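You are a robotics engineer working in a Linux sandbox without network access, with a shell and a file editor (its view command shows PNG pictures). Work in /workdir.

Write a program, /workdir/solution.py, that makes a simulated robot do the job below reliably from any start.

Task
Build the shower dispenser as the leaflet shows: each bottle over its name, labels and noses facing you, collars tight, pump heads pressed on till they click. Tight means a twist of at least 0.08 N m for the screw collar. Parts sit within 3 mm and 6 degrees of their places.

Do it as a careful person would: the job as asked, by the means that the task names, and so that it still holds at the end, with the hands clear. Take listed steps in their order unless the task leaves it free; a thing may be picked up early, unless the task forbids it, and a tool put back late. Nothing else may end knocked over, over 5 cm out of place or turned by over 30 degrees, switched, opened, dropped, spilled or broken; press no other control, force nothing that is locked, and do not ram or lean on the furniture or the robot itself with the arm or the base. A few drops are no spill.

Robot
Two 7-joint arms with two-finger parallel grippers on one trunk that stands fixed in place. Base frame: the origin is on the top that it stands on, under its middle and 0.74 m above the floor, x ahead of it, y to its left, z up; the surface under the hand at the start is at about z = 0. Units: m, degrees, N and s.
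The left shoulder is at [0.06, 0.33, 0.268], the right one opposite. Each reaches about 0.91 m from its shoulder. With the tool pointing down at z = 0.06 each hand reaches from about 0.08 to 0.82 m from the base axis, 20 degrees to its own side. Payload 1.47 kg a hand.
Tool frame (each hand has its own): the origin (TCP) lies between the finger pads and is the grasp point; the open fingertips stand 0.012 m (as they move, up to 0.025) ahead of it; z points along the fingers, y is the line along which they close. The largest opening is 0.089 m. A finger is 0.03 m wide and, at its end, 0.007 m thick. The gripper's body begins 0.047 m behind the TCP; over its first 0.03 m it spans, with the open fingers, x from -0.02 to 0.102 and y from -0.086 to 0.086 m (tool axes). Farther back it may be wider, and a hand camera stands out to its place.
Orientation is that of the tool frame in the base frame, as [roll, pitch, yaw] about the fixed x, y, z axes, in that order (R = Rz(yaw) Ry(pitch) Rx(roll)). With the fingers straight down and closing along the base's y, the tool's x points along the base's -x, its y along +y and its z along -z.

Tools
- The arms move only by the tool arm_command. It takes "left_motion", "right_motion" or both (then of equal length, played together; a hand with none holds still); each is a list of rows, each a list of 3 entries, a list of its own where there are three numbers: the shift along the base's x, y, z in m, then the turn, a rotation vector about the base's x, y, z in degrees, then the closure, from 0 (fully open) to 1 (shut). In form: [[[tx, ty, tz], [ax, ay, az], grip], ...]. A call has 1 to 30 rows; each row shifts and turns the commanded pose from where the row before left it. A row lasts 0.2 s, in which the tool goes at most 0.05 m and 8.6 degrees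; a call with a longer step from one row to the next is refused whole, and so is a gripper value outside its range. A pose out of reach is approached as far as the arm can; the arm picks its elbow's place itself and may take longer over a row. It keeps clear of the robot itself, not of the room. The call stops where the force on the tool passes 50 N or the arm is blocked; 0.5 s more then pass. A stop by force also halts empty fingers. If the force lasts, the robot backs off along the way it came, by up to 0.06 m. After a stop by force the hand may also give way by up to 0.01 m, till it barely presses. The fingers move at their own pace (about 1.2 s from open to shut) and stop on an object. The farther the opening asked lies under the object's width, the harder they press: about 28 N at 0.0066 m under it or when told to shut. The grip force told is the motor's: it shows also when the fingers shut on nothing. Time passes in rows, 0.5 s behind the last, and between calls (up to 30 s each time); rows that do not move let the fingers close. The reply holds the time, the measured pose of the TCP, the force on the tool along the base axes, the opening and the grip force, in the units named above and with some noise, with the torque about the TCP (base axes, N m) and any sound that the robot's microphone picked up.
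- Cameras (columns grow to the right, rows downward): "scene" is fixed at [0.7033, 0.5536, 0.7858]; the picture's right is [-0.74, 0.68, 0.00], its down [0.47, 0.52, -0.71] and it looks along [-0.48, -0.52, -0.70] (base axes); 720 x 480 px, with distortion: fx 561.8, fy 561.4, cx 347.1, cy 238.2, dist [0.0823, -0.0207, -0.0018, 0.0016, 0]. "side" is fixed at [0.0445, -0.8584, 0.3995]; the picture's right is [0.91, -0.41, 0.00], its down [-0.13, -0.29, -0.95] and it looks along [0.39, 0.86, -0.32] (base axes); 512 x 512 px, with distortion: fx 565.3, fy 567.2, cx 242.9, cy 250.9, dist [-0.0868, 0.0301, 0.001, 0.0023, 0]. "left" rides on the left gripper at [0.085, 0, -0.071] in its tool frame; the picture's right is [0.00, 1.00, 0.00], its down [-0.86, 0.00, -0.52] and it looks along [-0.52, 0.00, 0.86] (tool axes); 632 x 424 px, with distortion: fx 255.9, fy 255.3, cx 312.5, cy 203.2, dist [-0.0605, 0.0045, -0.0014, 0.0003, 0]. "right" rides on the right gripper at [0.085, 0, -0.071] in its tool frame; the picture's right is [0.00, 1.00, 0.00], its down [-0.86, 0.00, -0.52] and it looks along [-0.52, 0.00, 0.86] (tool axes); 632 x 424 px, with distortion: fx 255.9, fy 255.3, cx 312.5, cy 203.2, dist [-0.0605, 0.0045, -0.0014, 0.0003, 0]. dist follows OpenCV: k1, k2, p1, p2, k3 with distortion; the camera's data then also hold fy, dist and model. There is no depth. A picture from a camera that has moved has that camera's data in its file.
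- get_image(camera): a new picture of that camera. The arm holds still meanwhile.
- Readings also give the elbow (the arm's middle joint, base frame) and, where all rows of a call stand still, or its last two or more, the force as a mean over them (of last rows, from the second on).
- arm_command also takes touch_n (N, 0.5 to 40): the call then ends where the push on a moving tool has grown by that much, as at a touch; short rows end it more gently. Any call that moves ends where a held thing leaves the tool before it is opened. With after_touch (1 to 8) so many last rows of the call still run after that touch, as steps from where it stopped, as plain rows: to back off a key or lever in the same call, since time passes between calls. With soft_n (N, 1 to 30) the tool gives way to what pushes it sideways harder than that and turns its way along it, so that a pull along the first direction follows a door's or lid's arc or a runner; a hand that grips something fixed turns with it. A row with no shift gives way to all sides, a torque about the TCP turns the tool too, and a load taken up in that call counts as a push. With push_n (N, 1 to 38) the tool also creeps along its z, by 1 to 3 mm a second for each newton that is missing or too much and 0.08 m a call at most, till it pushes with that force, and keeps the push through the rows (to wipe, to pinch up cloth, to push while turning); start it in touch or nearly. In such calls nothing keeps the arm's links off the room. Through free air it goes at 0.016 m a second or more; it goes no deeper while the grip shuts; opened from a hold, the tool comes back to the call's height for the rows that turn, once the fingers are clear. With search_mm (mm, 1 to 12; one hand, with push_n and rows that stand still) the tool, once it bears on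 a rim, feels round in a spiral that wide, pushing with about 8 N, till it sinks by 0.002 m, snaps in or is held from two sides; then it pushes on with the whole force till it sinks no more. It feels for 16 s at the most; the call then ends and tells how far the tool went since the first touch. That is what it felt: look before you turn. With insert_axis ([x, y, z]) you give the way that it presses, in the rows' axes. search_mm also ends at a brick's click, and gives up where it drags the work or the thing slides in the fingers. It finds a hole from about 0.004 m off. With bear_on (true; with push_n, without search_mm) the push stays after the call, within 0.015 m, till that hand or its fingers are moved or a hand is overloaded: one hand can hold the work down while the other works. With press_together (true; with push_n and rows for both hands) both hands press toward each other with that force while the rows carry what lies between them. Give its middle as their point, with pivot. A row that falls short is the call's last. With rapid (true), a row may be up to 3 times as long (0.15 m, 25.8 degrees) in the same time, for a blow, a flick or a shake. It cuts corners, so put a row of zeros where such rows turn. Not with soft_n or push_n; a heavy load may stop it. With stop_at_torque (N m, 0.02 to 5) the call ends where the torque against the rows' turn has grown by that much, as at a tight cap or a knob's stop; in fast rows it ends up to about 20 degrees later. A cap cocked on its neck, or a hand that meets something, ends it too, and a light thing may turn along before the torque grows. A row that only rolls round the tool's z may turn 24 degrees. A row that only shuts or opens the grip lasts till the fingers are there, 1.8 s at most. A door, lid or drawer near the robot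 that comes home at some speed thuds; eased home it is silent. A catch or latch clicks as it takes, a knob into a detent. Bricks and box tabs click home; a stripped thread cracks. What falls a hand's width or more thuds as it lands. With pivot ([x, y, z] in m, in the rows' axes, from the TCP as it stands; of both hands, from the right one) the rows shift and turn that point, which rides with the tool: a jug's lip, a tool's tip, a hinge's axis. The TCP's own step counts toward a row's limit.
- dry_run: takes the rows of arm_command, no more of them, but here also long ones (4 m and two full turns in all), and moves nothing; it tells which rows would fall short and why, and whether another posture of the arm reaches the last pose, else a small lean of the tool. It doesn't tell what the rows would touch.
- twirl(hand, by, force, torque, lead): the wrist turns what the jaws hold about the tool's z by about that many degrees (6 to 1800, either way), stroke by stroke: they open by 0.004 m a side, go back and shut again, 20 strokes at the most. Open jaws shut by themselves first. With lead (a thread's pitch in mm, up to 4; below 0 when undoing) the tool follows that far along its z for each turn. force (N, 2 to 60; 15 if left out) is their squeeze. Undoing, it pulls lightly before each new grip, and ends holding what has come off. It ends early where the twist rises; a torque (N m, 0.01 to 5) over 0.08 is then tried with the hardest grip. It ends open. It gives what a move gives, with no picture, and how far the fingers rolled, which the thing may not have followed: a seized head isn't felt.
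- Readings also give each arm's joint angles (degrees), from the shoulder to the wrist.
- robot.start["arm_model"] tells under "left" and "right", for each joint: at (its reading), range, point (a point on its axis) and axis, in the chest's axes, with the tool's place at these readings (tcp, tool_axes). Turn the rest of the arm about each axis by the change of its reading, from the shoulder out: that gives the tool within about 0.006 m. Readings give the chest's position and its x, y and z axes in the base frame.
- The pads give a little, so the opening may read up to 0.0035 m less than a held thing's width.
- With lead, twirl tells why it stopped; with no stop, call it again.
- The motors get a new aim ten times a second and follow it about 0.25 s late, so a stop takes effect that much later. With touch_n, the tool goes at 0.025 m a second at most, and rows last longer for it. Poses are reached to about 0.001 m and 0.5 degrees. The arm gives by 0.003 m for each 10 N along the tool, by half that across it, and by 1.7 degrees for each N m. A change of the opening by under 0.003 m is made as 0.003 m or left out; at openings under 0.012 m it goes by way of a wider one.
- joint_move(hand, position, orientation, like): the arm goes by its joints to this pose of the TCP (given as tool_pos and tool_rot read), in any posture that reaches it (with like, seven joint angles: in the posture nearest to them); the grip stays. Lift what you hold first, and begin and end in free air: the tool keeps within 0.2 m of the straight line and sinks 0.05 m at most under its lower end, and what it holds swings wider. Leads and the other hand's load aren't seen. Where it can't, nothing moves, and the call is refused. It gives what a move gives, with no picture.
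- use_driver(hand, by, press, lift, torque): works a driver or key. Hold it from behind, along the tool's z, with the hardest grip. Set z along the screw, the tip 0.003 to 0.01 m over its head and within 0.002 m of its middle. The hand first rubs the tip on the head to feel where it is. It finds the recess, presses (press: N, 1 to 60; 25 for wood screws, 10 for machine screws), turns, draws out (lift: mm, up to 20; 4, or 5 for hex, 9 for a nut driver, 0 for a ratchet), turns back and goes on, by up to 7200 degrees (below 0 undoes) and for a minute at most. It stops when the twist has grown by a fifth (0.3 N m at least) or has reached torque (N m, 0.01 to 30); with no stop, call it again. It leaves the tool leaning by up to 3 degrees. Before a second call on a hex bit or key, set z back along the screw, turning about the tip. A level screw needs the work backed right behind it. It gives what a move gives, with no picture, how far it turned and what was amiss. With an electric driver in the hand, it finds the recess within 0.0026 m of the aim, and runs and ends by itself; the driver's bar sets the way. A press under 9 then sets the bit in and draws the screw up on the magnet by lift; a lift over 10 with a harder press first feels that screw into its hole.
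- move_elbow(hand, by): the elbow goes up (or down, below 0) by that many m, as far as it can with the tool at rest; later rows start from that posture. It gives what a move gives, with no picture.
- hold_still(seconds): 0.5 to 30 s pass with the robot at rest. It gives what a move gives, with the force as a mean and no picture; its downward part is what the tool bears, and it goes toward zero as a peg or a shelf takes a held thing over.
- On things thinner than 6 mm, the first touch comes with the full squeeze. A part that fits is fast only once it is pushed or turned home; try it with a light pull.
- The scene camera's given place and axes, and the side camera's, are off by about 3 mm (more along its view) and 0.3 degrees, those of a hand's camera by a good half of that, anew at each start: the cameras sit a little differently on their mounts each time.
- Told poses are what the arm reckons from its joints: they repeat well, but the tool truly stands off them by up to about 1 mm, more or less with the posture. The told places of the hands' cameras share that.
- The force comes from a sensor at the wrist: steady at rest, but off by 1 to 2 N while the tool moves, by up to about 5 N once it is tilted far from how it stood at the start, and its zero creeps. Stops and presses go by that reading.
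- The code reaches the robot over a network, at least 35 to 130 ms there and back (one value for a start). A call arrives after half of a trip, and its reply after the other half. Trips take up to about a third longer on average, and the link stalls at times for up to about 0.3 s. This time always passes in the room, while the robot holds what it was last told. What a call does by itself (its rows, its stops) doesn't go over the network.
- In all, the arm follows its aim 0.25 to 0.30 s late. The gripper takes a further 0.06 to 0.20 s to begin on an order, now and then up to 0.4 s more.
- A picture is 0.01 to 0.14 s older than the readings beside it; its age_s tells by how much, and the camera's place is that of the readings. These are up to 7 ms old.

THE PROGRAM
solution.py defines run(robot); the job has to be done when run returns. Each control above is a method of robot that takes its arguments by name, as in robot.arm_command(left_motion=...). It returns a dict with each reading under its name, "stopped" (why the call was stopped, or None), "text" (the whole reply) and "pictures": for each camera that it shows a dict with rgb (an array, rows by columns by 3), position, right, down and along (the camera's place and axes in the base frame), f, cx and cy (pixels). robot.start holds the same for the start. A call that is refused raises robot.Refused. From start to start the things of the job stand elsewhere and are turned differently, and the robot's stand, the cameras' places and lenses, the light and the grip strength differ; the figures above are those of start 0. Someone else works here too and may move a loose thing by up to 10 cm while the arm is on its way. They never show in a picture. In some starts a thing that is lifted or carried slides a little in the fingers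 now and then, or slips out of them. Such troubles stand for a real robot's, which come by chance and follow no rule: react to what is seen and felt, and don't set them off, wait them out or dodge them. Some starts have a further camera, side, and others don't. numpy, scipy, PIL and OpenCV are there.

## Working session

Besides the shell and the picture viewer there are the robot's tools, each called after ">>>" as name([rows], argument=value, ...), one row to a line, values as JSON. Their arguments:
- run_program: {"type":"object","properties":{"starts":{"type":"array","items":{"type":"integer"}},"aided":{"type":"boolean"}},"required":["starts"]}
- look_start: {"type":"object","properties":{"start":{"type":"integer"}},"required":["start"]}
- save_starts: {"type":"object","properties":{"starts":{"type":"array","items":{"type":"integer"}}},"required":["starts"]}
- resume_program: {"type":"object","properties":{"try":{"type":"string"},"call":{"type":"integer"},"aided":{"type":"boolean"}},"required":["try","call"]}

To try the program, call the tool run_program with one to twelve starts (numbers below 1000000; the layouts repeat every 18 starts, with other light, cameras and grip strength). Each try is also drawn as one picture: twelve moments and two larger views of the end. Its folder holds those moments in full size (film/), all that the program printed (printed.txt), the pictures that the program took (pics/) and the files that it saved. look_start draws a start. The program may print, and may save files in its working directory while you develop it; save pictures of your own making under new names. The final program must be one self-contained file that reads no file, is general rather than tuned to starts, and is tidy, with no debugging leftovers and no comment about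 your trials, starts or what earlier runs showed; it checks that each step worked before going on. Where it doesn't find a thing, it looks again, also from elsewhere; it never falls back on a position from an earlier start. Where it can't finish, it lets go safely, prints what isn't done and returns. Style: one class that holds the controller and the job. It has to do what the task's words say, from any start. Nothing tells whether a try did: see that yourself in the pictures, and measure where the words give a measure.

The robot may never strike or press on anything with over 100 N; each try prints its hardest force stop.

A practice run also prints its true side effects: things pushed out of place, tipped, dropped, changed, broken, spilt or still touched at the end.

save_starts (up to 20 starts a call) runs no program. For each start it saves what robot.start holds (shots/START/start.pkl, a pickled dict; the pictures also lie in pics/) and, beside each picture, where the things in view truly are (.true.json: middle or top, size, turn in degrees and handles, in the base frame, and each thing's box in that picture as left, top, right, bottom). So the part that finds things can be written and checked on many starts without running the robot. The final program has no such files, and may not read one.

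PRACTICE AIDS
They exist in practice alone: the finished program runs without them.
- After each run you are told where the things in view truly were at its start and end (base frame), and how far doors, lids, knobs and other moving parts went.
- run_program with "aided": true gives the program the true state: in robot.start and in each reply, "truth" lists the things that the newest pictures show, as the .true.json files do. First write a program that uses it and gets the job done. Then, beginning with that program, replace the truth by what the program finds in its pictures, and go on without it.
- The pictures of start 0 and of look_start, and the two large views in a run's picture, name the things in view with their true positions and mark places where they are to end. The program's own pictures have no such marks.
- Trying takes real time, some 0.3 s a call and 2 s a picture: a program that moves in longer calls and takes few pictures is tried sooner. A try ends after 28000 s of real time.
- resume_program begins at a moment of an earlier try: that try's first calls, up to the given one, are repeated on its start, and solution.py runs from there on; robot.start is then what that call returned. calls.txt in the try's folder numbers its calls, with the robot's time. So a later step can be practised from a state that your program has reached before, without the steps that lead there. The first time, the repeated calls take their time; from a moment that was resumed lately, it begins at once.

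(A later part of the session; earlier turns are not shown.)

```bash
cd /workdir; cat src/e_motion.py; cat x7.py; cat mk.sh
```

```text
FACING = -90
PARKED = {"left": shift(0.19, 0.56, 0.36) @ down(240), "right": shift(0.19, -0.56, 0.36) @ down(-240)}
HUBS = {"left": shift(0.35, 0.15, 0.4) @ down(130), "right": shift(0.35, -0.15, 0.4) @ down(-130)}
SURVEYS = (((0.36, -0.05, 90), (0.36, 0.18, 90), (0.45, 0.3, 180), (0.36, 0.17, 270), (0.36, 0.45, 270)),
           ((0.3, 0.02, 30), (0.48, 0.1, 130), (0.3, 0.12, 180), (0.5, 0.38, 220), (0.28, 0.42, 280)))
CAMERA_PLACE, CAMERA_SLANT, TABLE_TINT = np.array([0.085, 0, -0.071]), 31, np.array([1.13, 1.03, 0.84])
COUNTS = {"leaflet": 1, "holder": 1, "pump board": 1, "bottle board": 1, "pump": 3, "bar": 1,
          "green": 1, "brown": 1, "cream": 1, "collar": 3, "head": 3}
LEAST_QUALITY = {**dict.fromkeys(COUNTS, 0.21), **dict.fromkeys(("green", "brown", "collar", "head"), 0.27)}
SEATS = {**dict.fromkeys(BOTTLES, 0.014), "bar": 0.121, "pump": 0.149, "collar": 0.1405, "head": 0.18}
ENTRIES = {**dict.fromkeys(BOTTLES, (0.036,)), "bar": (0.042,), "pump": (0.135, 0.042), "collar": (0.054,),
           "head": (0.016,)}
MEETING_PLACES = ((0.33, 0, 0.3), (0.4, 0, 0.33), (0.3, 0, 0.38))
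RAKING = ((0, 0), (0, 0.008), (0.5, 0), (1, 0), (1, 0.008), (1.5, 0.05), (1.5, 0.2))
PITCH, COLLAR_TIGHT, HEAD_HOME = 0.003, 0.1315, 0.172
STEPS = [BOTTLES] * 3 + [("bar",)] + [("pump",)] * 3 + [("collar",)] * 3 + [("head",)] * 3


class Dispenser:
    """The controller and the job. A step that goes wrong raises RuntimeError and is tried anew."""

    def __init__(self, robot):
        self.robot, self.now = robot, robot.start
        self.arms = {hand: arm_model(robot.start, hand) for hand in HANDS}
        self.closure = dict.fromkeys(HANDS, 0.0)
        self.loads = {}
        self.trims = {hand: np.eye(4) for hand in HANDS}
        self.tints = {hand: [] for hand in HANDS}
        self.things = [new_thing("column", shift(*arm.points[0, :2], 0)) for arm in self.arms.values()]
        self.things.append(new_thing("mast", shift(0.04, 0, 0)))
        self.parked = {hand: self.body(hand, PARKED[hand]) + [new_thing("berth", shift(*arm.points[0, :2], 0))]
                       for hand, arm in self.arms.items()}
        self.holder, self.calibrated, self.surveys, self.clicks = None, False, 0, 0
        self.decoys, self.barred, self.sides, self.cloths = [], [], [], []

    # Moving

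    def tool(self, hand):
        frame = shift(self.now[f"{hand}_tool_pos"])
        frame[:3, :3] = Rotation.from_euler("xyz", self.now[f"{hand}_tool_rot"], degrees=True).as_matrix()
        return frame

    def joints(self, hand):
        return np.array(self.now[f"{hand}_joint angles"], float)

    def opening(self, hand):
        return self.now[f"{hand}_opening"]

    def push(self, hand):
        return self.now[f"{hand}_force"][2]

    def without(self, *things):
        return [other for other in self.things if all(other is not thing for thing in things)]

    def call(self, control, hand, arguments):
        """Runs a control of the robot and keeps track of what the hands hold."""
        self.now = getattr(self.robot, control)(**arguments)
        self.clicks += any(sound in self.now["text"].partition("heard:")[2] for sound in ("snap", "click"))
        for holder, load in list(self.loads.items()):
            load.thing.pose = self.tool(holder) @ load.offset
            if self.opening(holder) < 0.002 or (holder == hand and "left the tool" in (self.now["stopped"] or "")):
                del self.loads[holder]
                self.things = self.without(load.thing)
                raise RuntimeError(f"the {load.thing.kind} slipped out of the {holder} hand")

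    def rows(self, hand, steps, **options):
        motion = [[list(map(float, offset)), list(map(float, spin)), self.closure[hand]] for offset, spin in steps]
        self.call("arm_command", hand, {f"{hand}_motion": motion, **options})

    def stay(self, hand, count, **options):
        self.rows(hand, [(np.zeros(3), np.zeros(3))] * count, **options)

    def jaws(self, hand, opening):
        self.closure[hand] = float(np.clip(1 - opening / 0.089, 0, 1))
        self.stay(hand, 1)

    def glide(self, hand, goal, step=0.02, **options):
        """Moves straight to a pose; with touch_n, tells whether a touch ended the move."""
        offset, spin = change(self.tool(hand), goal)
        count = int(np.ceil(max(np.linalg.norm(offset) / step, np.linalg.norm(spin) / 5, 1)))
        return self.follow(hand, [(offset / count, spin / count)] * count, **options)

    def follow(self, hand, steps, **options):
        for first in range(0, len(steps), 30):
            self.rows(hand, steps[first:first + 30], **options)
            if self.now["stopped"] and "touch_n" in options:
                return True
            if self.now["stopped"]:
                raise RuntimeError(f"the {hand} arm was stopped: {self.now['stopped']}")
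        return False

    def lower(self, hand, goal, force=5):
        """Feels its way to a pose; tells whether something holds the tool up."""
        left = np.inf
        while True:
            touched = self.glide(hand, goal, 0.002, touch_n=force)
            before, left = left, np.linalg.norm(change(self.tool(hand), goal)[0])
            if left < (0.006 if touched else 0.0015) or before - left < 0.0015:
                return touched

    def bear_down(self, hand, goal, most):
        """Presses straight down to a pose, a force or a click, though the arm gives; then eases off. Tells of a click."""
        start, rest, clicks, sent, still = self.tool(hand), self.push(hand), self.clicks, np.zeros(3), np.zeros(3)
        for _ in range(30):
            step = 0.7 * change(self.tool(hand), goal)[0] * (1, 1, 0) - 0.002 * Z
            self.rows(hand, [(step, still), (still, still), (still, still)])
            sent += step
            if self.clicks > clicks or self.now["stopped"] or self.push(hand) - rest > most or self.tool(hand)[2, 3] < goal[2, 3]:
                break
        if not self.now["stopped"]:
            self.follow(hand, [((change(start, self.tool(hand))[0] - sent) / 5, still)] * 5)
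        return self.clicks > clicks

    def body(self, hand, tool=None):
        """An arm as it stands, or at a tool pose: hand, forearm and upper arm."""
        _, points, axes = forward(self.arms[hand], self.joints(hand) if tool is None else posture(self.arms[hand], tool))
        return [new_hand(self.tool(hand) if tool is None else tool, self.opening(hand)), forearm(points, axes),
                new_thing("limb", along(points[1], points[3] - points[1]))]

    def obstacles(self, hand, *ignored):
        load = [self.loads[hand].thing] if hand in self.loads else []
        return self.without(*load, *ignored) + self.body(partner(hand))

    def room(self, hand, joints, tool=None, obstacles=None):
        """Clearance of an arm and its load in a posture."""
        frame, points, axes = forward(self.arms[hand], joints)
        frame = frame if tool is None else tool
        obstacles = self.obstacles(hand) if obstacles is None else obstacles
        movers = [new_hand(frame, self.opening(hand))]
        if hand in self.loads:
            movers.append(new_thing(self.loads[hand].thing.kind, frame @ self.loads[hand].offset))
        unseen = frame[2, 3] - 0.28 if not self.surveys else 1
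        return min(unseen, clearance(movers, obstacles), self.forearm_room(hand, joints, obstacles))

    def forearm_room(self, hand, joints, obstacles):
        _, points, axes = forward(self.arms[hand], joints)
        return clearance([forearm(points, axes)],
                         [thing for thing in obstacles if thing.kind not in ("column", "mast")])

    def stance(self, hand, tool, opening, obstacles):
        """Clearance of an empty hand at a pose; below zero where the arm can't get there."""
        joints, obstacles = posture(self.arms[hand], tool), obstacles + self.parked[partner(hand)]
        if joints is None or self.forearm_room(hand, joints, obstacles) < 0.005 or any(
                other == hand and alike(pose, tool, 0.03, 12) for other, pose in self.barred):
            return -1.0
        return clearance([new_hand(tool, opening)], obstacles)

    def shafts(self, hand, frame, start, obstacles):
        """Poses and postures in free air that lie above a pose: straight above it, else slantwise."""
        least = min(self.room(hand, start, frame, obstacles), 0.004) - 0.003
        for way in ways_up(frame):
            joints = start
            for rise in np.arange(0, 0.3, 0.02):
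                above = moved(frame, rise * way)
                joints = posture(self.arms[hand], above, joints)
                room = -1 if joints is None else self.room(hand, joints, above, obstacles)
                if room < least:
                    break
                if room > 0.018 and round(rise / 0.02) % 2 == 0:
                    yield rise * np.linalg.norm(way) ** 3, above, joints
            else:
                return

    def reach(self, hand, goal):
        """Takes the tool to a pose, by a roundabout way if there is no direct one; tells whether it got there."""
        return posture(self.arms[hand], goal) is not None and any(
            (via is None or self.route(hand, via)) and self.route(hand, goal) for via in (None, HUBS[hand], PARKED[hand]))

    def travel(self, hand, goal):
        if self.reach(hand, goal):
            return
        self.rise(hand)
        if not self.reach(hand, goal):
            self.barred.append((hand, goal))
            raise RuntimeError(f"the {hand} arm finds no free way")

    def route(self, hand, goal):
        """Takes the tool to a pose through free air, no higher than it has to; tells whether it got there."""
        joints, obstacles = posture(self.arms[hand], goal), self.obstacles(hand)
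        starts = list(self.shafts(hand, self.tool(hand), self.joints(hand), obstacles))
        least = 0.012 if starts else min(self.room(hand, self.joints(hand)) - 0.006, 0.012)
        starts = starts or [(0, self.tool(hand), self.joints(hand))]
        ends = [] if joints is None else list(self.shafts(hand, goal, joints, obstacles))
        for start, end in sorted(itertools.product(starts, ends), key=lambda pair: pair[0][0] + pair[1][0]):
            shares = np.linspace(0, 1, int(np.abs(end[2] - start[2]).max() / 5) + 3)[1:-1]
            if all(self.room(hand, start[2] + share * (end[2] - start[2]), None, obstacles) > min(
                    least + 0.1 * min(share, 1 - share), 0.028) for share in sorted(shares, key=lambda s: abs(s - 0.5))):
                if start[0]:
                    self.glide(hand, start[1])
                if hand in self.loads and min(start[2][5], end[2][5]) > 15:
                    self.sweep(hand, end[2])
                if self.swing(hand, *end[1:]):
                    if end[0]:
                        self.glide(hand, goal)
                    return alike(self.tool(hand), goal, 0.006, 4)
                break
        return False

    def sweep(self, hand, joints):
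        """Takes the tool gently along the way to a posture, so that a load which slips isn't flung."""
        def steps(count):
            poses = [forward(self.arms[hand], each)[0] for each in np.linspace(self.joints(hand), joints, count + 1)]
            return [change(*pair) for pair in itertools.pairwise(poses)]

        pace = np.max(np.linalg.norm(steps(10), axis=2) / (0.028, 7.5))
        self.follow(hand, steps(int(10 * pace) + 1))

    def swing(self, hand, goal, joints):
        """Moves by the joints, a wide swing in halves; tells whether the robot would."""
        halfway = (self.joints(hand) + joints) / 2
        if abs(joints - halfway)[0] > 40 and not self.swing(hand, forward(self.arms[hand], halfway)[0], halfway):
            return False
        axes = goal[:3, :3]
        angles = [heading([axes[2, 2], axes[2, 1]]), heading([np.hypot(*axes[:2, 0]), -axes[2, 0]]), heading(axes[:, 0])]
        if np.hypot(*axes[:2, 0]) < 1e-4:
            angles[0], angles[2] = heading([axes[1, 1], -axes[1, 2]]), 0.0
        try:
            self.call("joint_move", hand, dict(hand=hand, position=goal[:3, 3].tolist(),
                                               orientation=list(map(float, angles)), like=joints.tolist()))
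        except self.robot.Refused:
            return False
        if self.now["stopped"]:
            raise RuntimeError(f"the {hand} arm was stopped: {self.now['stopped']}")
        return True

    def way_up(self, hand):
        return next(self.shafts(hand, self.tool(hand), self.joints(hand), self.obstacles(hand)), None)

    def rise(self, hand):
        """Takes the tool into free air and then straight up, over all that stands on the table."""
        way = self.way_up(hand)
        if way and way[0]:
            self.glide(hand, way[1], 0.01)
        lack = 0.33 - self.tool(hand)[2, 3]
        if lack > 0.005:
            self.glide(hand, moved(self.tool(hand), lack * Z), 0.015)

    def park(self, hand):
        if not alike(self.tool(hand), PARKED[hand], 0.02, 180):
            self.travel(hand, PARKED[hand])

    def hands_for(self, place):
        return sorted(HANDS, key=lambda hand: np.linalg.norm(place - self.arms[hand].points[0]))

_sw=Dispenser.sweep
def _sweep(s,h,j):
    _sw(s,h,j); s.robot.log('SWEEP %.0f'%abs(s.joints(h)-j).max(),s.joints(h)-j,'off %.0f'%(1e3*np.linalg.norm(change(s.tool(h),forward(s.arms[h],j)[0])[0])))
Dev.sweep=_sweep
RAKE={'137':[('head',),('collar',)],'133':[('head',),('collar',)]}.get(os.getcwd().rstrip('/').split('start')[-1].split('/')[0],[])
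_ph=Dispenser.place_holder
def _place(s):
    while RAKE:
        kinds=RAKE.pop(); p=min((t for t in s.things if t.kind in kinds),key=lambda t:t.pose[2,2]*(1 if t.kind in BOTTLES else -1)); s.study(p)
        r=next(s.rakings(p),None)
        if r: s.robot.log('RAKE',r[2]*1e3,r[1][:3,2]*10); s.rake(p,*r); s.study(p)
    return _ph(s)
Dev.place_holder=_place
# sh mk.sh [final|extra.py] : builds solution.py (with dev logging unless 'final')
cd /workdir
cat src/a_geom.py src/b_colour.py src/b_shapes.py src/c_fit.py src/c_search.py src/c_print.py src/d_arm.py src/e_motion.py src/f_see.py src/g_job.py > plain.py
if [ "$1" = final ]; then cp plain.py solution.py; else cat plain.py dev.py $1 > solution.py; fi
python -c "import ast;ast.parse(open('/workdir/solution.py').read())" && wc -l plain.py
```

```bash
cd /workdir; cat src/g_job.py
```

```text
    # Handling

    def way_to_grip(self, part):
        """The best way to take up a part, if there is any: best so that it can be fitted at once."""
        options, best = [], None
        for grip in GRIPS[part.kind] + pinches(part):
            tool = part.pose @ grip.frame
            tilt = angle(tool[:3, 2], -Z)
            gaze = angle((tool @ turn(Y, -CAMERA_SLANT))[:3, 2], -Z)
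            cost = grip.cost + tilt / 25 + max(gaze - 40, 0) / 12 + 3 * abs(tool[2, 1]) + CHANCE.uniform(0, 2 * part.failures)
            options += [(cost + 3 * rank + 5 * (not final), hand, grip, final) for final in {False, grip.final and part.sure}
                        for rank, hand in enumerate(self.hands_for(middle_of(part))) if tilt < (62 if grip.rest is None else 70)]
        for cost, hand, grip, final in sorted(options, key=lambda option: option[0]):
            if best and best.cost <= cost:
                break
            way, offset = self.approach(hand, part, grip, self.without(part)), inverse(grip.frame)
            if way and not (best and best.cost <= cost + way.cost):
                way.cost, way.final = cost + way.cost, final
                if self.seating(hand, part, offset) is not None if final else self.detour(hand, part, offset, grip):
                    best = way
        return best

    def detour(self, hand, part, offset, grip):
        """The move that gets a badly held part ready for a better grip, if there is any."""
        if self.free_place(hand, part, offset, grip.rest) is not None:
            return self.set_down
        if grip.rest is None and part.kind in ("pump", "collar", "head") and self.meeting(hand, part, offset, grip.width):
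            return self.hand_over
        return None

    def approach(self, hand, part, grip, others):
        """How wide the jaws can open on their way to a grip, and how tight that gets; None if too tight."""
        tool = part.pose @ grip.frame
        shut = new_hand(tool, grip.width + 0.002)
        skin = carry(tool, shut.shape.skin)
        if skin[:, 2].min() < 0.0005 or min(gap([part], skin).min(), gap([shut], carry(part.pose, part.shape.skin)).min()) < 0:
            return None
        closed, least = self.stance(hand, tool, grip.width, others), 0.002 / (1 + part.failures)
        if closed < least or self.stance(hand, moved(tool, 0.012 * Z), grip.width, others) < least / 2:
            return None

        def room_above(rise):
            return self.stance(hand, moved(tool @ shift(0, 0, -0.07), rise), grip.width + 0.02, others + [part])

        def leads_out(way):
            rooms = (room_above(rise * way) for rise in np.arange(0.04, 0.3, 0.04))
            return any(room > 0.02 for room in itertools.takewhile(lambda room: room > 0.002, rooms))

        open_above = leads_out(Z)
        if room_above(0) < 0.004 or not (open_above or any(map(leads_out, ways_up(tool)))):
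            return None
        for spare in (0.024, 0.016, 0.01, 0.006):
            poses = [new_hand(tool @ shift(0, 0, -back), grip.width + spare) for back in (0, 0.015, 0.03, 0.05)]
            room = min(closed, clearance(poses, others))
            if room > least and min(gap([part], carry(pose.pose, pose.shape.skin)).min() for pose in poses) > 0.001:
                cost = max(0.006 - room, 0) / 0.003 + (0.024 - spare) / 0.012 + 4 * (not open_above)
                return Record(hand=hand, grip=grip, opening=grip.width + spare, cost=cost + 3 * (gap(self.cloths, skin).min() < 0))
        return None

    def shut_in(self, part, grips, others, tightness):
        """Tells whether the way to each of some grips is tighter than given."""
        ways = (self.approach(hand, part, grip, others) for grip in grips for hand in HANDS
                if (part.pose @ grip.frame)[2, 2] < -0.47)
        return not any(way and way.cost < tightness for way in ways)

    def take(self, part, way):
        """Grips a part where it lies and lifts it clear."""
        hand = way.hand
        part.failures += 1
        self.park(partner(hand))
        self.jaws(hand, way.opening)
        before = part.pose @ way.grip.frame @ shift(0, 0, -0.07)
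        self.travel(hand, before)
        view = self.picture(hand)
        if part.failures < 3 and in_sight(part, view, self.without(part)) > 0.5:
            self.check(part, [view], spread(0.7, 0.7, 0.3, 0.1, 0.1, 1), (4, 3, 2, 2), 0.45 * part.quality)
        self.close_on(hand, part, way)
        self.loads[hand].origin = part.pose
        self.glide(hand, moved(self.tool(hand), lift_of(part) * Z), 0.01)
        if part.kind != "pump" and not self.way_up(hand):
            self.glide(hand, before, 0.005)
        part.failures -= 1

    def close_on(self, hand, part, way):
        goal = part.pose @ way.grip.frame
        self.glide(hand, goal @ shift(0, 0, -0.06))
        self.lower(hand, goal)
        bumped = not alike(self.tool(hand), goal, 0.003, 5)
        if bumped:
            self.barred.append((hand, goal))
        else:
            self.jaws(hand, 0)
        if bumped or not (way.grip.width - 0.005 if way.final else way.grip.width / 2) < self.opening(hand) < way.grip.width + 0.003:
            self.jaws(hand, way.opening)
            self.glide(hand, goal @ shift(0, 0, -0.07), 0.01)
            raise RuntimeError(f"the {hand} hand didn't get hold of a {part.kind}")
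        offset = inverse(self.tool(hand)) @ part.pose
        offset[1, 3] -= (offset @ way.grip.contact)[1, 3]
        self.loads[hand] = Record(thing=part, offset=offset, final=way.final, grip=way.grip, origin=None)

    def let_go(self, hand):
        """Opens the jaws and draws them off what they held."""
        load = self.loads.pop(hand)
        self.jaws(hand, load.grip.width + 0.01)
        self.glide(hand, self.tool(hand) @ shift(0, 0, -0.07 if load.thing.kind in BOTTLES else -0.045), 0.008)

    def free_spots(self, hand, others, radius, girth):
        """Spots on the bare table, well apart, for a thing of some greatest and least half width; the best first."""
        across = np.arange(self.sides[0] + 0.07 + radius, self.sides[1] - 0.07 - radius, 0.02)
        spots = np.stack(np.meshgrid(np.arange(0.18, 0.47, 0.02), across, 0.004), -1).reshape(-1, 3)
        room = gap(others, spots, 0.05 + radius) - girth
        reach = np.linalg.norm(spots - self.arms[hand].points[0] * (1, 1, 0), axis=1)
        merit = room - 0.15 * abs(reach - 0.3) - 0.3 * np.maximum(0.23 - spots[:, 0], 0)
        merit -= 0.3 * np.maximum(0.3 - abs(spots[:, 1:2] - self.sides).min(1), 0)
        usable = (room > 0.012) & (reach < 0.7) & (gap(self.cloths, spots, 0.1) > 0.07)
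        while usable.any():
            spot = spots[usable][np.argmax(merit[usable])]
            usable &= np.linalg.norm(spots - spot, axis=1) > 0.043
            yield spot * (1, 1, 0)

    def free_place(self, hand, part, offset, rest):
        """A pose on the bare table in which a hand can put a part down: upright, if no other rest is given."""
        others, margin = self.without(part) + self.cloths, 0 if hand in self.loads else 0.003
        next_grips = [grip for grip in GRIPS[part.kind] if grip.cost < 4 and part.kind in LONG_PINCHES and rest is not None]
        rest = np.eye(4) if rest is None else rest
        lack = 0.0015 - clearance([new_hand(rest @ inverse(offset), 0.024)], [])
        if (part.kind == "pump" and not next_grips) or lack > 0.006 - 2 * margin:
            return None
        radius = np.linalg.norm(carry(rest, part.shape.corners)[:, :2], axis=1).max()
        spots = self.free_spots(hand, others, radius, radius if radius < 0.05 else 0.02)
        for spot, yaw in itertools.product(spots, range(0, 360, 20)):
            pose = shift(spot + max(lack, 0) * Z) @ turn(Z, yaw) @ rest
            tool = pose @ inverse(offset)
            wrist = carry(tool, -0.25 * Z) - self.arms[hand].points[0]
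            if np.linalg.norm(wrist) < 0.26 + margin or gap(others, carry(pose, part.shape.skin)).min() < 0.01:
                continue
            if self.stance(hand, tool, 0.06, others) < 0.001 or any(
                    self.stance(hand, above, 0.089, others) < 0.014 + margin
                    for above in (tool @ shift(0, 0, -0.07), moved(tool, 0.025 * Z), moved(tool, 0.15 * Z))):
                continue
            if not next_grips or not self.shut_in(new_thing(part.kind, pose), next_grips, others, 1.2):
                return pose
        return None

    def set_down(self, hand):
        """Puts what a hand holds on a free place of the table, or else back where it came from."""
        load = self.loads[hand]
        part, place = load.thing, self.free_place(hand, load.thing, load.offset, load.grip.rest)
        if place is None:
            place, part.failures = load.origin, part.failures + 1
        if place is None:
            raise RuntimeError(f"there is no room to set the {part.kind} down")
        self.travel(hand, moved(place, (lift_of(part) + 0.028) * Z) @ inverse(load.offset))
        self.check_load(hand, [self.picture(hand)])
        goal = place @ inverse(load.offset)
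        if not self.lower(hand, moved(goal, (lift_of(part) + 0.013) * Z), 4):
            self.lower(hand, moved(goal, -0.006 * Z), 4)
        if self.tool(hand)[2, 3] > goal[2, 3] + 0.012:
            self.barred.append((hand, goal))
            self.glide(hand, moved(goal, (lift_of(part) + 0.04) * Z), 0.008)
            raise RuntimeError(f"something is in the way of the {part.kind}")
        self.let_go(hand)

    def meeting(self, giver, part, offset, width):
        """Where and how the other hand can take a part over so as to fit it."""
        taker, others = partner(giver), self.without(part)
        giving = [new_hand(shift(Z) @ inverse(offset), width + spare) for spare in (0, 0.01)]
        for grip in sorted((grip for grip in GRIPS[part.kind] if grip.final), key=lambda g: g.cost + 9 * g.frame[2, 2]):
            taking = [new_hand(shift(Z) @ grip.frame @ shift(0, 0, -back), grip.width + spare)
                      for back, spare in ((0, 0), (0, 0.016), (0.015, 0.016))]
            if clearance(taking, giving) < 0.002 or self.seating(taker, part, inverse(grip.frame)) is None:
                continue
            across = along((0, 0, 0), Y if giver == "right" else -Y) @ inverse(
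                along((0, 0, 0), giving[0].pose[:3, 2] - grip.frame[:3, 2]))
            for place, roll in itertools.product(MEETING_PLACES, range(0, 360, 30)):
                pose = shift(place) @ turn(Y, roll) @ across
                tools = pose @ inverse(offset), pose @ grip.frame
                if max(tool[2, 2] for tool in tools) < 0.2 and all(
                        self.stance(hand, tool @ shift(0, 0, -back), 0.05, others) > 0.022
                        for hand, tool in zip((giver, taker), tools) for back in (0, 0.07)) and self.stance(
                        taker, tools[1] @ shift(0, 0, -0.09), 0.05, self.body(giver, tools[0])) > 0.027:
                    return Record(pose=pose, grip=grip, opening=grip.width + 0.016, final=True)
        return None

    def hand_over(self, giver):
        """Passes a part to the other hand, which takes it the right way up."""
        taker, load = partner(giver), self.loads[giver]
        part = load.thing
        self.check_load(giver, [self.picture(giver)])
        way = self.meeting(giver, part, load.offset, load.grip.width)
        if way is None:
            raise RuntimeError(f"the hands can't pass the {part.kind} over")
        self.travel(giver, way.pose @ inverse(load.offset))
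        self.jaws(taker, way.opening)
        self.travel(taker, part.pose @ way.grip.frame @ shift(0, 0, -0.09))
        self.glide(taker, part.pose @ way.grip.frame @ shift(0, 0, -0.06))
        self.check_load(giver, [self.picture(hand) for hand in HANDS])
        self.close_on(taker, part, way)
        self.let_go(giver)
        self.park(giver)

    def rakings(self, part):
        """Ways to drag a part into more room, best with the shut fingertips behind its far edge, else on its top."""
        others, skin = self.without(part), carry(part.pose, part.shape.skin) + 0.002 * Z
        pulls = [0.05 * turn(Z, toward)[:3, 0] for toward in ROUND]
        pulls = [pull for pull in pulls if all(gap(others, skin + share * pull).min() > -0.001 for share in (0.3, 0.6, 1))]
        pulls.sort(key=lambda pull: -gap(others, middle_of(part) + 0.1 * Z + np.outer((1, 2, 3), pull), 0.12).sum())
        for hook, pull, piece, hand in itertools.product((1, 0), pulls[:5], part.shape.solids, self.hands_for(middle_of(part))):
            spot = foremost(carry(part.pose, piece.corners), Z - 10 * hook * pull) - hook * (0.16 * pull + 0.004 * Z)
            room, tool = self.fingertip_pose(hand, part, spot, pull)
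            if room > 0.002:
                yield hand, tool, pull

    def fingertip_pose(self, hand, part, spot, pull):
        """The most room that a shut hand can have while its tip goes from a spot along a pull, and its pose for that."""
        most, best, pose, others = -1, np.zeros(3), None, self.without(part)
        for count in range(240):
            angles = CHANCE.uniform((-50, 0, 0), (50, 65, 360)) if count < 120 else CHANCE.normal(best, 7)
            axes = down(heading(-pull) + angles[0], angles[1]) @ turn(Z, angles[2])
            tool = shift(spot - foremost(carry(axes, ring(fingertip(0) / MM, 15, 7)), -Z)) @ axes
            room = clearance([new_hand(moved(tool, 0.005 * Z), 0)], [part])
            for share, rise in RAKING:
                if room > most:
                    room = min(room, self.stance(hand, moved(tool, share * pull + rise * Z), 0, others) - 0.08 * rise)
            if room > most:
                most, best, pose = room, angles, tool
        return most, pose

    def rake(self, part, hand, tool, pull):
        """Drags a part out of a place where it can't be gripped."""
        self.park(partner(hand))
        self.jaws(hand, 0)
        self.travel(hand, moved(tool, 1.5 * pull + 0.05 * Z))
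        if not any(self.lower(hand, moved(tool, share * pull + 0.008 * Z)) for share in (1, 0)):
            self.lower(hand, moved(tool, -0.005 * Z), 3)
            self.glide(hand, moved(self.tool(hand), pull), 0.002, push_n=4, insert_axis=[0, 0, -1])
            part.pose = moved(part.pose, 0.6 * pull)
        for share, rise in ((1, 0.008), (1.5, 0.05)):
            self.glide(hand, moved(tool, share * pull + rise * Z), 0.005)

    def pick_up(self, kinds):
        """Takes up one of the loose parts of some kinds, first those that stand and lie near."""
        loose = [thing for thing in self.things if thing.kind in kinds and thing.slot is None]
        for part in sorted(loose, key=lambda thing: 9 * thing.failures - (thing.pose[2, 2] > 0.9)
                           + np.linalg.norm(middle_of(thing) - middle_of(self.holder))):
            self.study(part)
            way = self.way_to_grip(part)
            if way:
                return self.take(part, way)
< truncated lines 250-308 >
            if alike(self.holder.pose, path[-1], 0.04, 2):
                return self.make_room(self.holder.pose)
            self.slide_holder(path)
        raise RuntimeError("the holder doesn't face the robot")

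    def holder_grip(self, path):
        """The hand and the grip across the middle pocket that get farthest along a path, and how far."""
        best, others = None, self.without(self.holder)
        for hand, yaw in itertools.product(self.hands_for(middle_of(self.holder)), (90, 270)):
            frame, count = shift(0, 0, 0.033) @ down(yaw), 0
            joints = posture(self.arms[hand], self.holder.pose @ frame)
            for pose in [self.holder.pose] + path if joints is not None else ():
                joints = posture(self.arms[hand], pose @ frame, joints)
                if joints is None or self.forearm_room(hand, joints, others) < 0.005 or clearance(
                        [new_hand(moved(pose @ frame, rise * Z), 0.089) for rise in (0, 0.04)], others) < 0.008:
                    break
                count += 1
            if count > 1 and (best is None or count - 1 > best[2]):
                best = hand, frame, count - 1
        if best is None:
            raise RuntimeError("there is no way to grip the holder")
        return best

    def slide_holder(self, path):
        """Slides the holder, which is too heavy to lift, along a path as far as one grip goes."""
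        holder = self.holder
        hand, frame, count = self.holder_grip(path)
        self.park(partner(hand))
        self.travel(hand, moved(holder.pose @ frame, 0.14 * Z))
        self.jaws(hand, 0.089)
        self.check(holder, [self.picture(hand)], spread(2, 2, 0.05, 0.02, 0.02, 1), least=0.3)
        try:
            self.grip_holder(hand, holder.pose @ frame)
            for goals in (path[:count], path[count - 1:count], path[count - 1:count]):
                self.drag_holder(hand, goals)
                if count < len(path) or not self.measure(holder, [self.picture(hand)], spread(8, 3, 0.05, 0.02, 0.02, 6),
                                                         (30, 22, 16, 12, 9, 6, 4, 3, 2), 0.25):
                    break
                if np.linalg.norm(change(holder.pose, goals[-1])[1]) < 0.7:
                    break
        finally:
            self.jaws(hand, 0.089)
            self.glide(hand, moved(self.tool(hand), 0.13 * Z), 0.01)
        self.check(holder, self.circle(holder, [hand]), LEVEL, (16, 12, 9, 6, 4, 3, 2), 0.25)

    def grip_holder(self, hand, goal):
        """Grips the holder and takes a part of its weight, so that it slides easily."""
        self.glide(hand, moved(goal, 0.13 * Z))
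        if self.lower(hand, goal):
            raise RuntimeError("the fingers don't enter the holder's pockets")
        rest = self.push(hand)
        self.jaws(hand, 0)
        if abs(self.opening(hand) - 0.083) > 0.004:
            raise RuntimeError("the fingers didn't get hold of the holder")
        for _ in range(6):
            if self.push(hand) > rest - 6:
                self.follow(hand, [(0.0015 * Z, np.zeros(3))])

    def drag_holder(self, hand, goals):
        grip, steps = inverse(self.holder.pose) @ self.tool(hand), []
        for start, end in itertools.pairwise([self.holder.pose] + goals):
            offset, spin = change(start, end)
            steps += [(offset * (1, 1, 0) / 3, spin * Z / 3)] * 3
        try:
            self.follow(hand, steps)
        finally:
            self.holder.pose = upright(self.tool(hand) @ inverse(grip))
            self.holder.pose[2, 3] = 0

    def make_room(self, place):
        """Moves those small parts away that the holder would shut in, once it stands filled at a place."""
        filled = [new_thing("holder", place), new_thing("bar", place @ shift(0, 0, SEATS["bar"]))] + [
            new_thing(kind, place @ shift(x, 0, SEATS[kind])) for x in POCKETS * MM for kind in ("green", "collar", "head")]
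        for part in [thing for thing in self.things if thing.kind in ("collar", "head") and thing.failures < 3]:
            others = self.without(part, self.holder) + filled
            if not self.shut_in(part, GRIPS[part.kind] + pinches(part), others, 0.1):
                continue
            self.study(part)
            while part.failures < 3 and self.shut_in(part, GRIPS[part.kind] + pinches(part), others, 1.2):
                way = self.way_to_grip(part)
                if way:
                    self.take(part, way)
                    self.set_down(way.hand)
                    break
                part.failures += 1

    def insert(self, hand):
        """Lowers the held part into its place, aiming by the hand's camera and then by feel."""
        load = self.loads[hand]
        part, entries, slot = load.thing, ENTRIES[load.thing.kind], self.slot_for(load.thing.kind)
        spin, support = self.seating(hand, part, load.offset), self.support(part.kind, slot)
        near = spread(1, 1, 0.1, 0.05, 0.05, 0.3)
        prior = near * (1, 0.2, 1, 1, 1, 1) if support is self.holder else near

        def aim(height):
            return moved(self.seat(part.kind, slot) @ spin, height * Z) @ inverse(load.offset)

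        self.park(partner(hand))
        if part.kind == "bar":
            self.travel(hand, moved(aim(entries[0] + 0.015), 0.05 * X * np.sign(0.33 - self.holder.pose[0, 3])))
            view = self.picture(hand)
            if in_sight(support, view, self.without(support)) > 0.25:
                self.check(support, [view], near)
        self.travel(hand, aim(entries[0] + 0.015))
        for _ in range(3):
            for entry in entries:
                for _ in range(3):
                    views = [self.picture(hand)]
                    self.check_load(hand, views)
                    if not self.measure(support, views, prior) and part.kind != "bar":
                        self.check(self.holder, views, near / 2, least=0.12)
                    if alike(self.tool(hand), aim(entry), 0.002, 2):
                        break
                    self.glide(hand, moved(aim(entry), max(self.tool(hand)[2, 3] - aim(entry)[2, 3], 0) * Z), 0.005)
                    self.lower(hand, aim(entry))
                self.glide(hand, aim(entry))
                if entry != entries[-1] and self.lower(hand, aim(entries[-1]), 3):
                    break
            else:
                if (self.push_on if part.kind == "head" else self.feel_in)(hand, aim(0)):
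                    sunk = part.pose[2, 3] - SEATS["head"] if part.kind == "head" else 0
                    self.let_go(hand)
                    part.slot, part.pose = slot, moved(self.seat(part.kind, slot) @ spin, sunk * Z)
                    return
            self.glide(hand, moved(self.tool(hand), (SEATS[part.kind] + entries[0] - part.pose[2, 3]) * Z), 0.005)
        load.final = False
        raise RuntimeError(f"a {part.kind} doesn't go into its place")

    def feel_in(self, hand, goal):
        """Lowers the held part to its seat, feeling round for the way in if it catches; tells whether it got there.

        A collar only has to hang on the pump's stem, since the turning fingers centre it.
        """
        short = 0.016 if self.loads[hand].thing.kind == "collar" else 0.0025
        self.lower(hand, moved(goal, -0.004 * Z))
        if self.tool(hand)[2, 3] > goal[2, 3] + short:
            self.stay(hand, 5, push_n=9, search_mm=4, insert_axis=[0, 0, -1])
        return self.tool(hand)[2, 3] < goal[2, 3] + short

    def push_on(self, hand, goal):
        """Pushes the held head onto its stem, where that takes it deepest; tells whether it sticks."""
        head, depths = self.loads[hand].thing, []
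        for offset in 0.0016 * np.array([0 * X, X, Y, -X, -Y]):
            self.glide(hand, moved(goal, offset + 0.006 * Z), 0.004)
            head.clicked = self.bear_down(hand, moved(goal, offset - 0.003 * Z), 5)
            depths.append((goal[2, 3] - self.tool(hand)[2, 3], offset))
            if depths[-1][0] > -0.0014:
                break
            self.glide(hand, moved(self.tool(hand), 0.004 * Z))
        else:
            offset = max(depths, key=lambda depth: depth[0])[1]
            self.glide(hand, moved(goal, offset + 0.005 * Z), 0.004)
        head.clicked = head.clicked or self.bear_down(hand, moved(goal, offset - 0.0075 * Z), 33)
        self.check_load(hand, [self.picture(hand)])
        return head.clicked or head.pose[2, 3] < SEATS["head"] - 0.002

    def over(self, part, height, opening):
        """Takes the nearer hand, fingers down, over a seated part; returns the hand."""
        hands = sorted(HANDS, key=lambda hand: np.linalg.norm(change(self.tool(hand), part.pose)[0]))
        for hand, yaw in itertools.product(hands, (0, 20, -20, 180)):
            goal = shift(part.pose[:3, 3] + height * Z) @ down(yaw)
            if self.stance(hand, goal, opening, self.things) > 0.004:
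                self.park(partner(hand))
                self.travel(hand, goal)
                self.jaws(hand, opening)
                return hand
        raise RuntimeError(f"no hand gets over a {part.kind}")

    def tighten(self, collar):
        """Screws a collar down till the twist rises with the collar at the end of its thread."""
        hand, twisted = self.over(collar, 0.07, 0.048), False
        for _ in range(6):
            seat, views = self.seat("collar", collar.slot), [self.picture(hand)]
            self.check(collar, views, spread(1, 1, 2, 0.5, 0.5, 1), (9, 6, 4, 3, 2, 2),
                       guesses=[moved(seat, rise * MM * Z) for rise in (-9, -4.5, 0, 10)])
            self.measure(self.seated("pump", collar.slot), views, spread(0.7, 0.7, 0.1, 0.05, 0.05, 0.3))
            if twisted and collar.pose[2, 3] < COLLAR_TIGHT + 0.0025:
                return
            twisted = self.twirl(hand, collar, -240 if twisted else 1300)
        raise RuntimeError("a collar didn't come tight")

    def twirl(self, hand, collar, by):
        """Turns a collar about its pump; tells whether that ended because the twist rose."""
        seat, goal = self.seat("collar", collar.slot), self.tool(hand)
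        goal[:3, 3] = *seat[:2, 3], min(collar.pose[2, 3], seat[2, 3]) + 0.006 + fingertip(0.032)
        by = min(by, 360 * (goal[2, 3] - fingertip(0.032) - COLLAR_TIGHT - 0.002) / PITCH)
        try:
            self.glide(hand, moved(goal, 0.04 * Z))
            if self.lower(hand, goal):
                raise RuntimeError("the fingers don't get round a collar")
            self.call("twirl", hand, dict(hand=hand, by=float(by), force=15, torque=0.15, lead=float(np.sign(by) * PITCH / MM)))
            return by > 0 and "twist" in (self.now["stopped"] or "")
        finally:
            self.jaws(hand, 0.048)
            self.glide(hand, moved(self.tool(hand), (seat[2, 3] + 0.07 - self.tool(hand)[2, 3]) * Z), 0.008)

    def measure_head(self, head, hand):
        """Measures a head on its stem; returns how far its nose is turned from the holder's front."""
        self.check(head, [self.picture(hand)], spread(0.7, 0.7, 1.5, 0.5, 0.5, 8), (10, 7, 5, 3, 2, 2),
                   guesses=[head.pose @ turn(Z, yaw) for yaw in range(12, 360, 12)])
        return wrap(heading(head.pose[:3, 0]) - heading(self.holder.pose[:3, 0]))

    def aim_nose(self, head):
        """Turns a head on its stem till its nose faces the robot; returns the hand that is over it."""
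        hand = self.over(head, 0.075, 0.04)
        for _ in range(3):
            error = self.measure_head(head, hand)
            if abs(error) < 2.5:
                return hand
            goal = head.pose @ min((shift(0, 0, 0.01 + fingertip(0.024)) @ down(yaw) for yaw in (90, 270)),
                                   key=lambda frame: np.linalg.norm(change(self.tool(hand), head.pose @ frame)[1]))
            try:
                self.glide(hand, moved(goal, 0.035 * Z))
                if not self.lower(hand, goal):
                    self.jaws(hand, 0.022)
                    self.glide(hand, moved(self.tool(hand), spin=-error * Z))
                    head.pose = moved(head.pose, spin=-error * Z)
            finally:
                self.jaws(hand, 0.04)
                self.glide(hand, moved(self.tool(hand), 0.045 * Z), 0.008)
        raise RuntimeError("a nose doesn't face the robot")

    def press(self, head):
        """Presses a head on with the shut fingertips till it clicks."""
        hand = self.aim_nose(head)
        if head.clicked:
            return
        self.jaws(hand, 0)
        goal, height = self.tool(hand), 0.022 + fingertip(0)
        goal[:3, 3] = head.pose[:3, 3] + height * Z
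        try:
            self.glide(hand, moved(goal, 0.015 * Z), 0.008)
            self.glide(hand, moved(goal, 0.005 * Z), 0.004)
            head.clicked = self.bear_down(hand, moved(goal, -0.014 * Z), 42)
            head.pose[2, 3] = self.tool(hand)[2, 3] - height
        finally:
            self.glide(hand, moved(self.tool(hand), 0.04 * Z), 0.008)
        self.aim_nose(head)
        if not head.clicked and head.pose[2, 3] > HEAD_HOME + 0.0015:
            raise RuntimeError("a head didn't click")

    def do_step(self, kinds):
        """Fits one more part of some kinds."""
        part = next((thing for thing in self.things if thing.slot is not None and not thing.done), None)
        if part is None:
            hand = self.fetch(kinds)
            part = self.loads[hand].thing
            self.insert(hand)
            if part.kind not in ("collar", "head"):
                self.check(part, [self.picture(hand)], spread(0.5, 0.5, 0.1, 0.05, 0.05, 0.3), least=0.12)
        if part.kind == "collar":
            self.tighten(part)
        if part.kind == "head":
            self.press(part)
        part.done = True

    def steps_left(self):
        return STEPS[sum(thing.done for thing in self.things):]

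    def run(self):
        failures = 0
        while self.steps_left() and failures < 8:
            try:
                if failures or not self.surveys:
                    self.survey()
                if all(thing.slot is None for thing in self.things):
                    self.place_holder()
                self.do_step(self.steps_left()[0])
                failures, self.barred = 0, []
            except RuntimeError as trouble:
                print(f"Trouble: {trouble}.")
                failures += 1
        self.withdraw()
        left = ["bottle" if kinds is BOTTLES else kinds[0] for kinds in self.steps_left()]
        print(f"Not fitted: {', '.join(left)}." if left else "The dispenser is built.")

    def withdraw(self):
        """Puts down what the hands still hold and takes them clear."""
        for hand in HANDS:
            for move in [self.set_down] * (hand in self.loads) + [self.rise, self.park]:
                try:
                    move(hand)
                except RuntimeError as trouble:
                    print(f"Trouble: {trouble}.")


def run(robot):
    Dispenser(robot).run()
```

```bash
cd /workdir; for r in runs/023_*; do echo $r $(grep -c SWEEP $r/log.txt) $(grep SWEEP $r/log.txt | sed 's/.*SWEEP //' | awk '{print $1}' | sort -n | tail -5 | tr '\n' ' '); done; cat dev.py
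```

```text
runs/023_start128 16 32 35 36 41 48
runs/023_start129 24 46 55 58 73 80
runs/023_start131 17 34 46 60 96 106
runs/023_start132 32 116 117 145 147 230
runs/023_start133 10 25 33 47 51 56
runs/023_start134 14 24 24 25 27 33
runs/023_start135 14 18 20 21 28 50
runs/023_start136 18 41 42 44 54 99
runs/023_start137 24 38 42 49 53 70
runs/023_start138 15 26 28 28 38 43
runs/023_start139 24 44 45 50 51 74
runs/023_start140 16 32 32 41 68 86


# ---- development logging (not part of the final program)
import pickle, time, traceback, copy, os
np.set_printoptions(linewidth=200, precision=1, suppress=True)
KIND={'slate holder':'holder','square green bottle':'green','square cream bottle':'cream','square brown bottle':'brown','locking bar':'bar','dip-tube pump':'pump','screw collar':'collar','pump head':'head','dispenser leaflet':'leaflet','pump board':'pump board','bottle board':'bottle board'}
class Spy:
    def __init__(s, robot):
        s.r=robot; s.start=robot.start; s.Refused=robot.Refused; s.truth=[]; s.n=0; s.t=0; s.f=open('log.txt','w'); s.depth=0; s.shot=None
    def log(s,*a):
        print(f'{s.n:4d} {s.t:5.0f} '+' '*s.depth+' '.join(str(x) for x in a),file=s.f,flush=True)
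    def __getattr__(s,name):
        def go(**k):
            s.n+=1
            try: r=getattr(s.r,name)(**k)
            except s.Refused as e:
                s.log('REFUSED',name,str(e)[:200]); raise
            if name=='get_image':
                T=r.get('truth') or []; s.truth=T['things'] if isinstance(T,dict) else T; s.shot=r['pictures'][k['camera']]['rgb']
            elif name!='dry_run':
                s.t=r['time']; h=k.get('hand') or ('left' if 'left_motion' in k else 'right')
                extra=[l for l in r['text'].split('\n') if l and not l.startswith(('left_','right_','left j','right j','chest','time','stopped','truth'))]
                opt={a:b for a,b in k.items() if a not in('left_motion','right_motion','hand','position','orientation','like','insert_axis')}
                s.log('.',name[:5],h[0],opt or '','p',np.array(r[h+'_tool_pos'])*1e3,'F',np.array(r[h+'_force']),'o %.1f'%(r[h+'_opening']*1e3),(r['stopped'] or '')[:90],' | '.join(extra)[:300])
            return r
        return go
def show(t,spy=None):
    s=f'{t.kind} {middle_of(t)*1e3} y{heading(t.pose[:3,0]):.1f} t{angle(t.pose[:3,2],Z):.1f} q{t.quality:.2f}'
    c=[o for o in (spy.truth if spy else []) if KIND.get(o['name'])==t.kind and 'centre' in o]
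    if c:
        o=min(c,key=lambda o:np.linalg.norm(middle_of(t)-o['centre']))
        s+=f" ERR {(middle_of(t)-o['centre'])*1e3} dy{wrap(heading(t.pose[:3,0])-o.get('yaw',0)) if t.shape.symmetry else 0:.1f} truetilt {o.get('tilt')}"
    return s
def brief(a,spy=None):
    if isinstance(a,Record) and hasattr(a,'quality'): return show(a,spy)
    if isinstance(a,Record) and hasattr(a,'grip'): return f"way({getattr(a,'hand','')} fin={a.final} open={a.opening:.3f} cost={getattr(a,'cost',0):.1f} dir={a.grip.frame[:3,2]*10})"
    if isinstance(a,(str,int,bool)): return str(a)
    if isinstance(a,float): return f'{a:.3f}'
    return ''
class Dev(Dispenser):
    def picture(s,hand):
        v=Dispenser.picture(s,hand); v.n=s.robot.n; v.truth=s.robot.truth; os.makedirs('views',exist_ok=True)
        d={k:x for k,x in vars(v).items() if k not in('maps','image','arms')}
        d.update(jpg=cv2.imencode('.png',s.robot.shot)[1],tool=s.tool(hand),open=s.opening(hand),tint=np.median(s.tints[hand] or [TABLE_TINT],axis=0),
                 arms=[(a.kind,a.pose,s.opening(hand if i==0 else partner(hand))) for i,a in enumerate(v.arms)],state=state(s))
        pickle.dump(d,open(f'views/{v.n}.pkl','wb')); s.robot.log('. picture',hand[0]); return v
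def state(s):
    ix=lambda t:next((i for i,o in enumerate(s.things) if o is t),None)
    return dict(things=[{k:copy.copy(x) for k,x in vars(t).items() if k!='shape'} for t in s.things],holder=ix(s.holder),trims=dict(s.trims),tints=copy.deepcopy(s.tints),closure=dict(s.closure),
                loads={h:{**vars(l),'thing':ix(l.thing)} for h,l in s.loads.items()},surveys=s.surveys,sides=s.sides,cloths=s.cloths,calibrated=s.calibrated,now={k:x for k,x in s.now.items() if k not in('pictures','text','truth')})
def traced(name):
    f=getattr(Dispenser,name)
    def g(s,*a,**k):
        spy=s.robot; LASTQ[0]=0; t0=time.process_time(); quiet=name in('measure','check_load','adopt','settle','read_label','way_to_grip','holder_grip','bear_down')
        if not quiet: spy.log('>',name,*[x for x in map(brief,a) if x]); pickle.dump(state(s),open(f'state_{name}.pkl','wb'))
        before=[(x.pose.copy()) for x in a if isinstance(x,Record) and hasattr(x,'quality')]
        if name=='check_load': before=[s.loads[a[0]].offset.copy()]
        spy.depth+=1
        try: r=f(s,*a,**k)
        except RuntimeError as e:
            if not hasattr(e,'told'): e.told=1; spy.log('!!',name,e); pickle.dump(state(s),open(f'state_fail{spy.n}.pkl','wb'))
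            raise
        finally: spy.depth-=1
        cpu=f'cpu{time.process_time()-t0:.0f}'
        if name=='check_load': l=s.loads[a[0]]; d=change(before[0],l.offset); spy.log('<',name,f'q{r:.2f} d',d[0]*1e3,d[1],show(l.thing,spy))
        elif name=='measure': d=change(before[0],a[0].pose); spy.log('<',name,'d',d[0]*1e3,d[1],f'q{LASTQ[0]:.2f}',show(a[0],spy))
        elif name in('calibrate','find_things'): spy.log('<',name,cpu,*[f'{h} {change(np.eye(4),t)[0]*1e3} {change(np.eye(4),t)[1]*10}' for h,t in s.trims.items()])
        elif name in('study','adopt','read_label','tighten'): spy.log('<',name,cpu,show(a[0],spy),r if r is not None else '')
        elif name in('way_to_grip','bear_down'): spy.log('<',name,cpu,brief(r))
        elif name=='holder_grip': spy.log('<',name,cpu,r[0],r[2],'of',len(a[0]),'end',a[0][-1][:2,3]*1e3)
        return r
    setattr(Dev,name,g)
for name in 'survey find_things adopt calibrate study read_label measure check_load way_to_grip take set_down rake hand_over holder_grip slide_holder insert bear_down push_on tighten twirl press aim_nose make_room do_step'.split():
    if hasattr(Dispenser,name): traced(name)
LASTQ=[0]; _fit=fit
def fit(*a,**k):
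    r=_fit(*a,**k); LASTQ[0]=max(LASTQ[0],r[0]); return r
def run(robot):
    spy=Spy(robot); t0=time.time()
    try: Dev(spy).run()
    except Exception:
        spy.log('CRASH',traceback.format_exc()); print(traceback.format_exc()[-500:])
    spy.log('END real %.0f cpu %.0f'%(time.time()-t0,time.process_time()))
```

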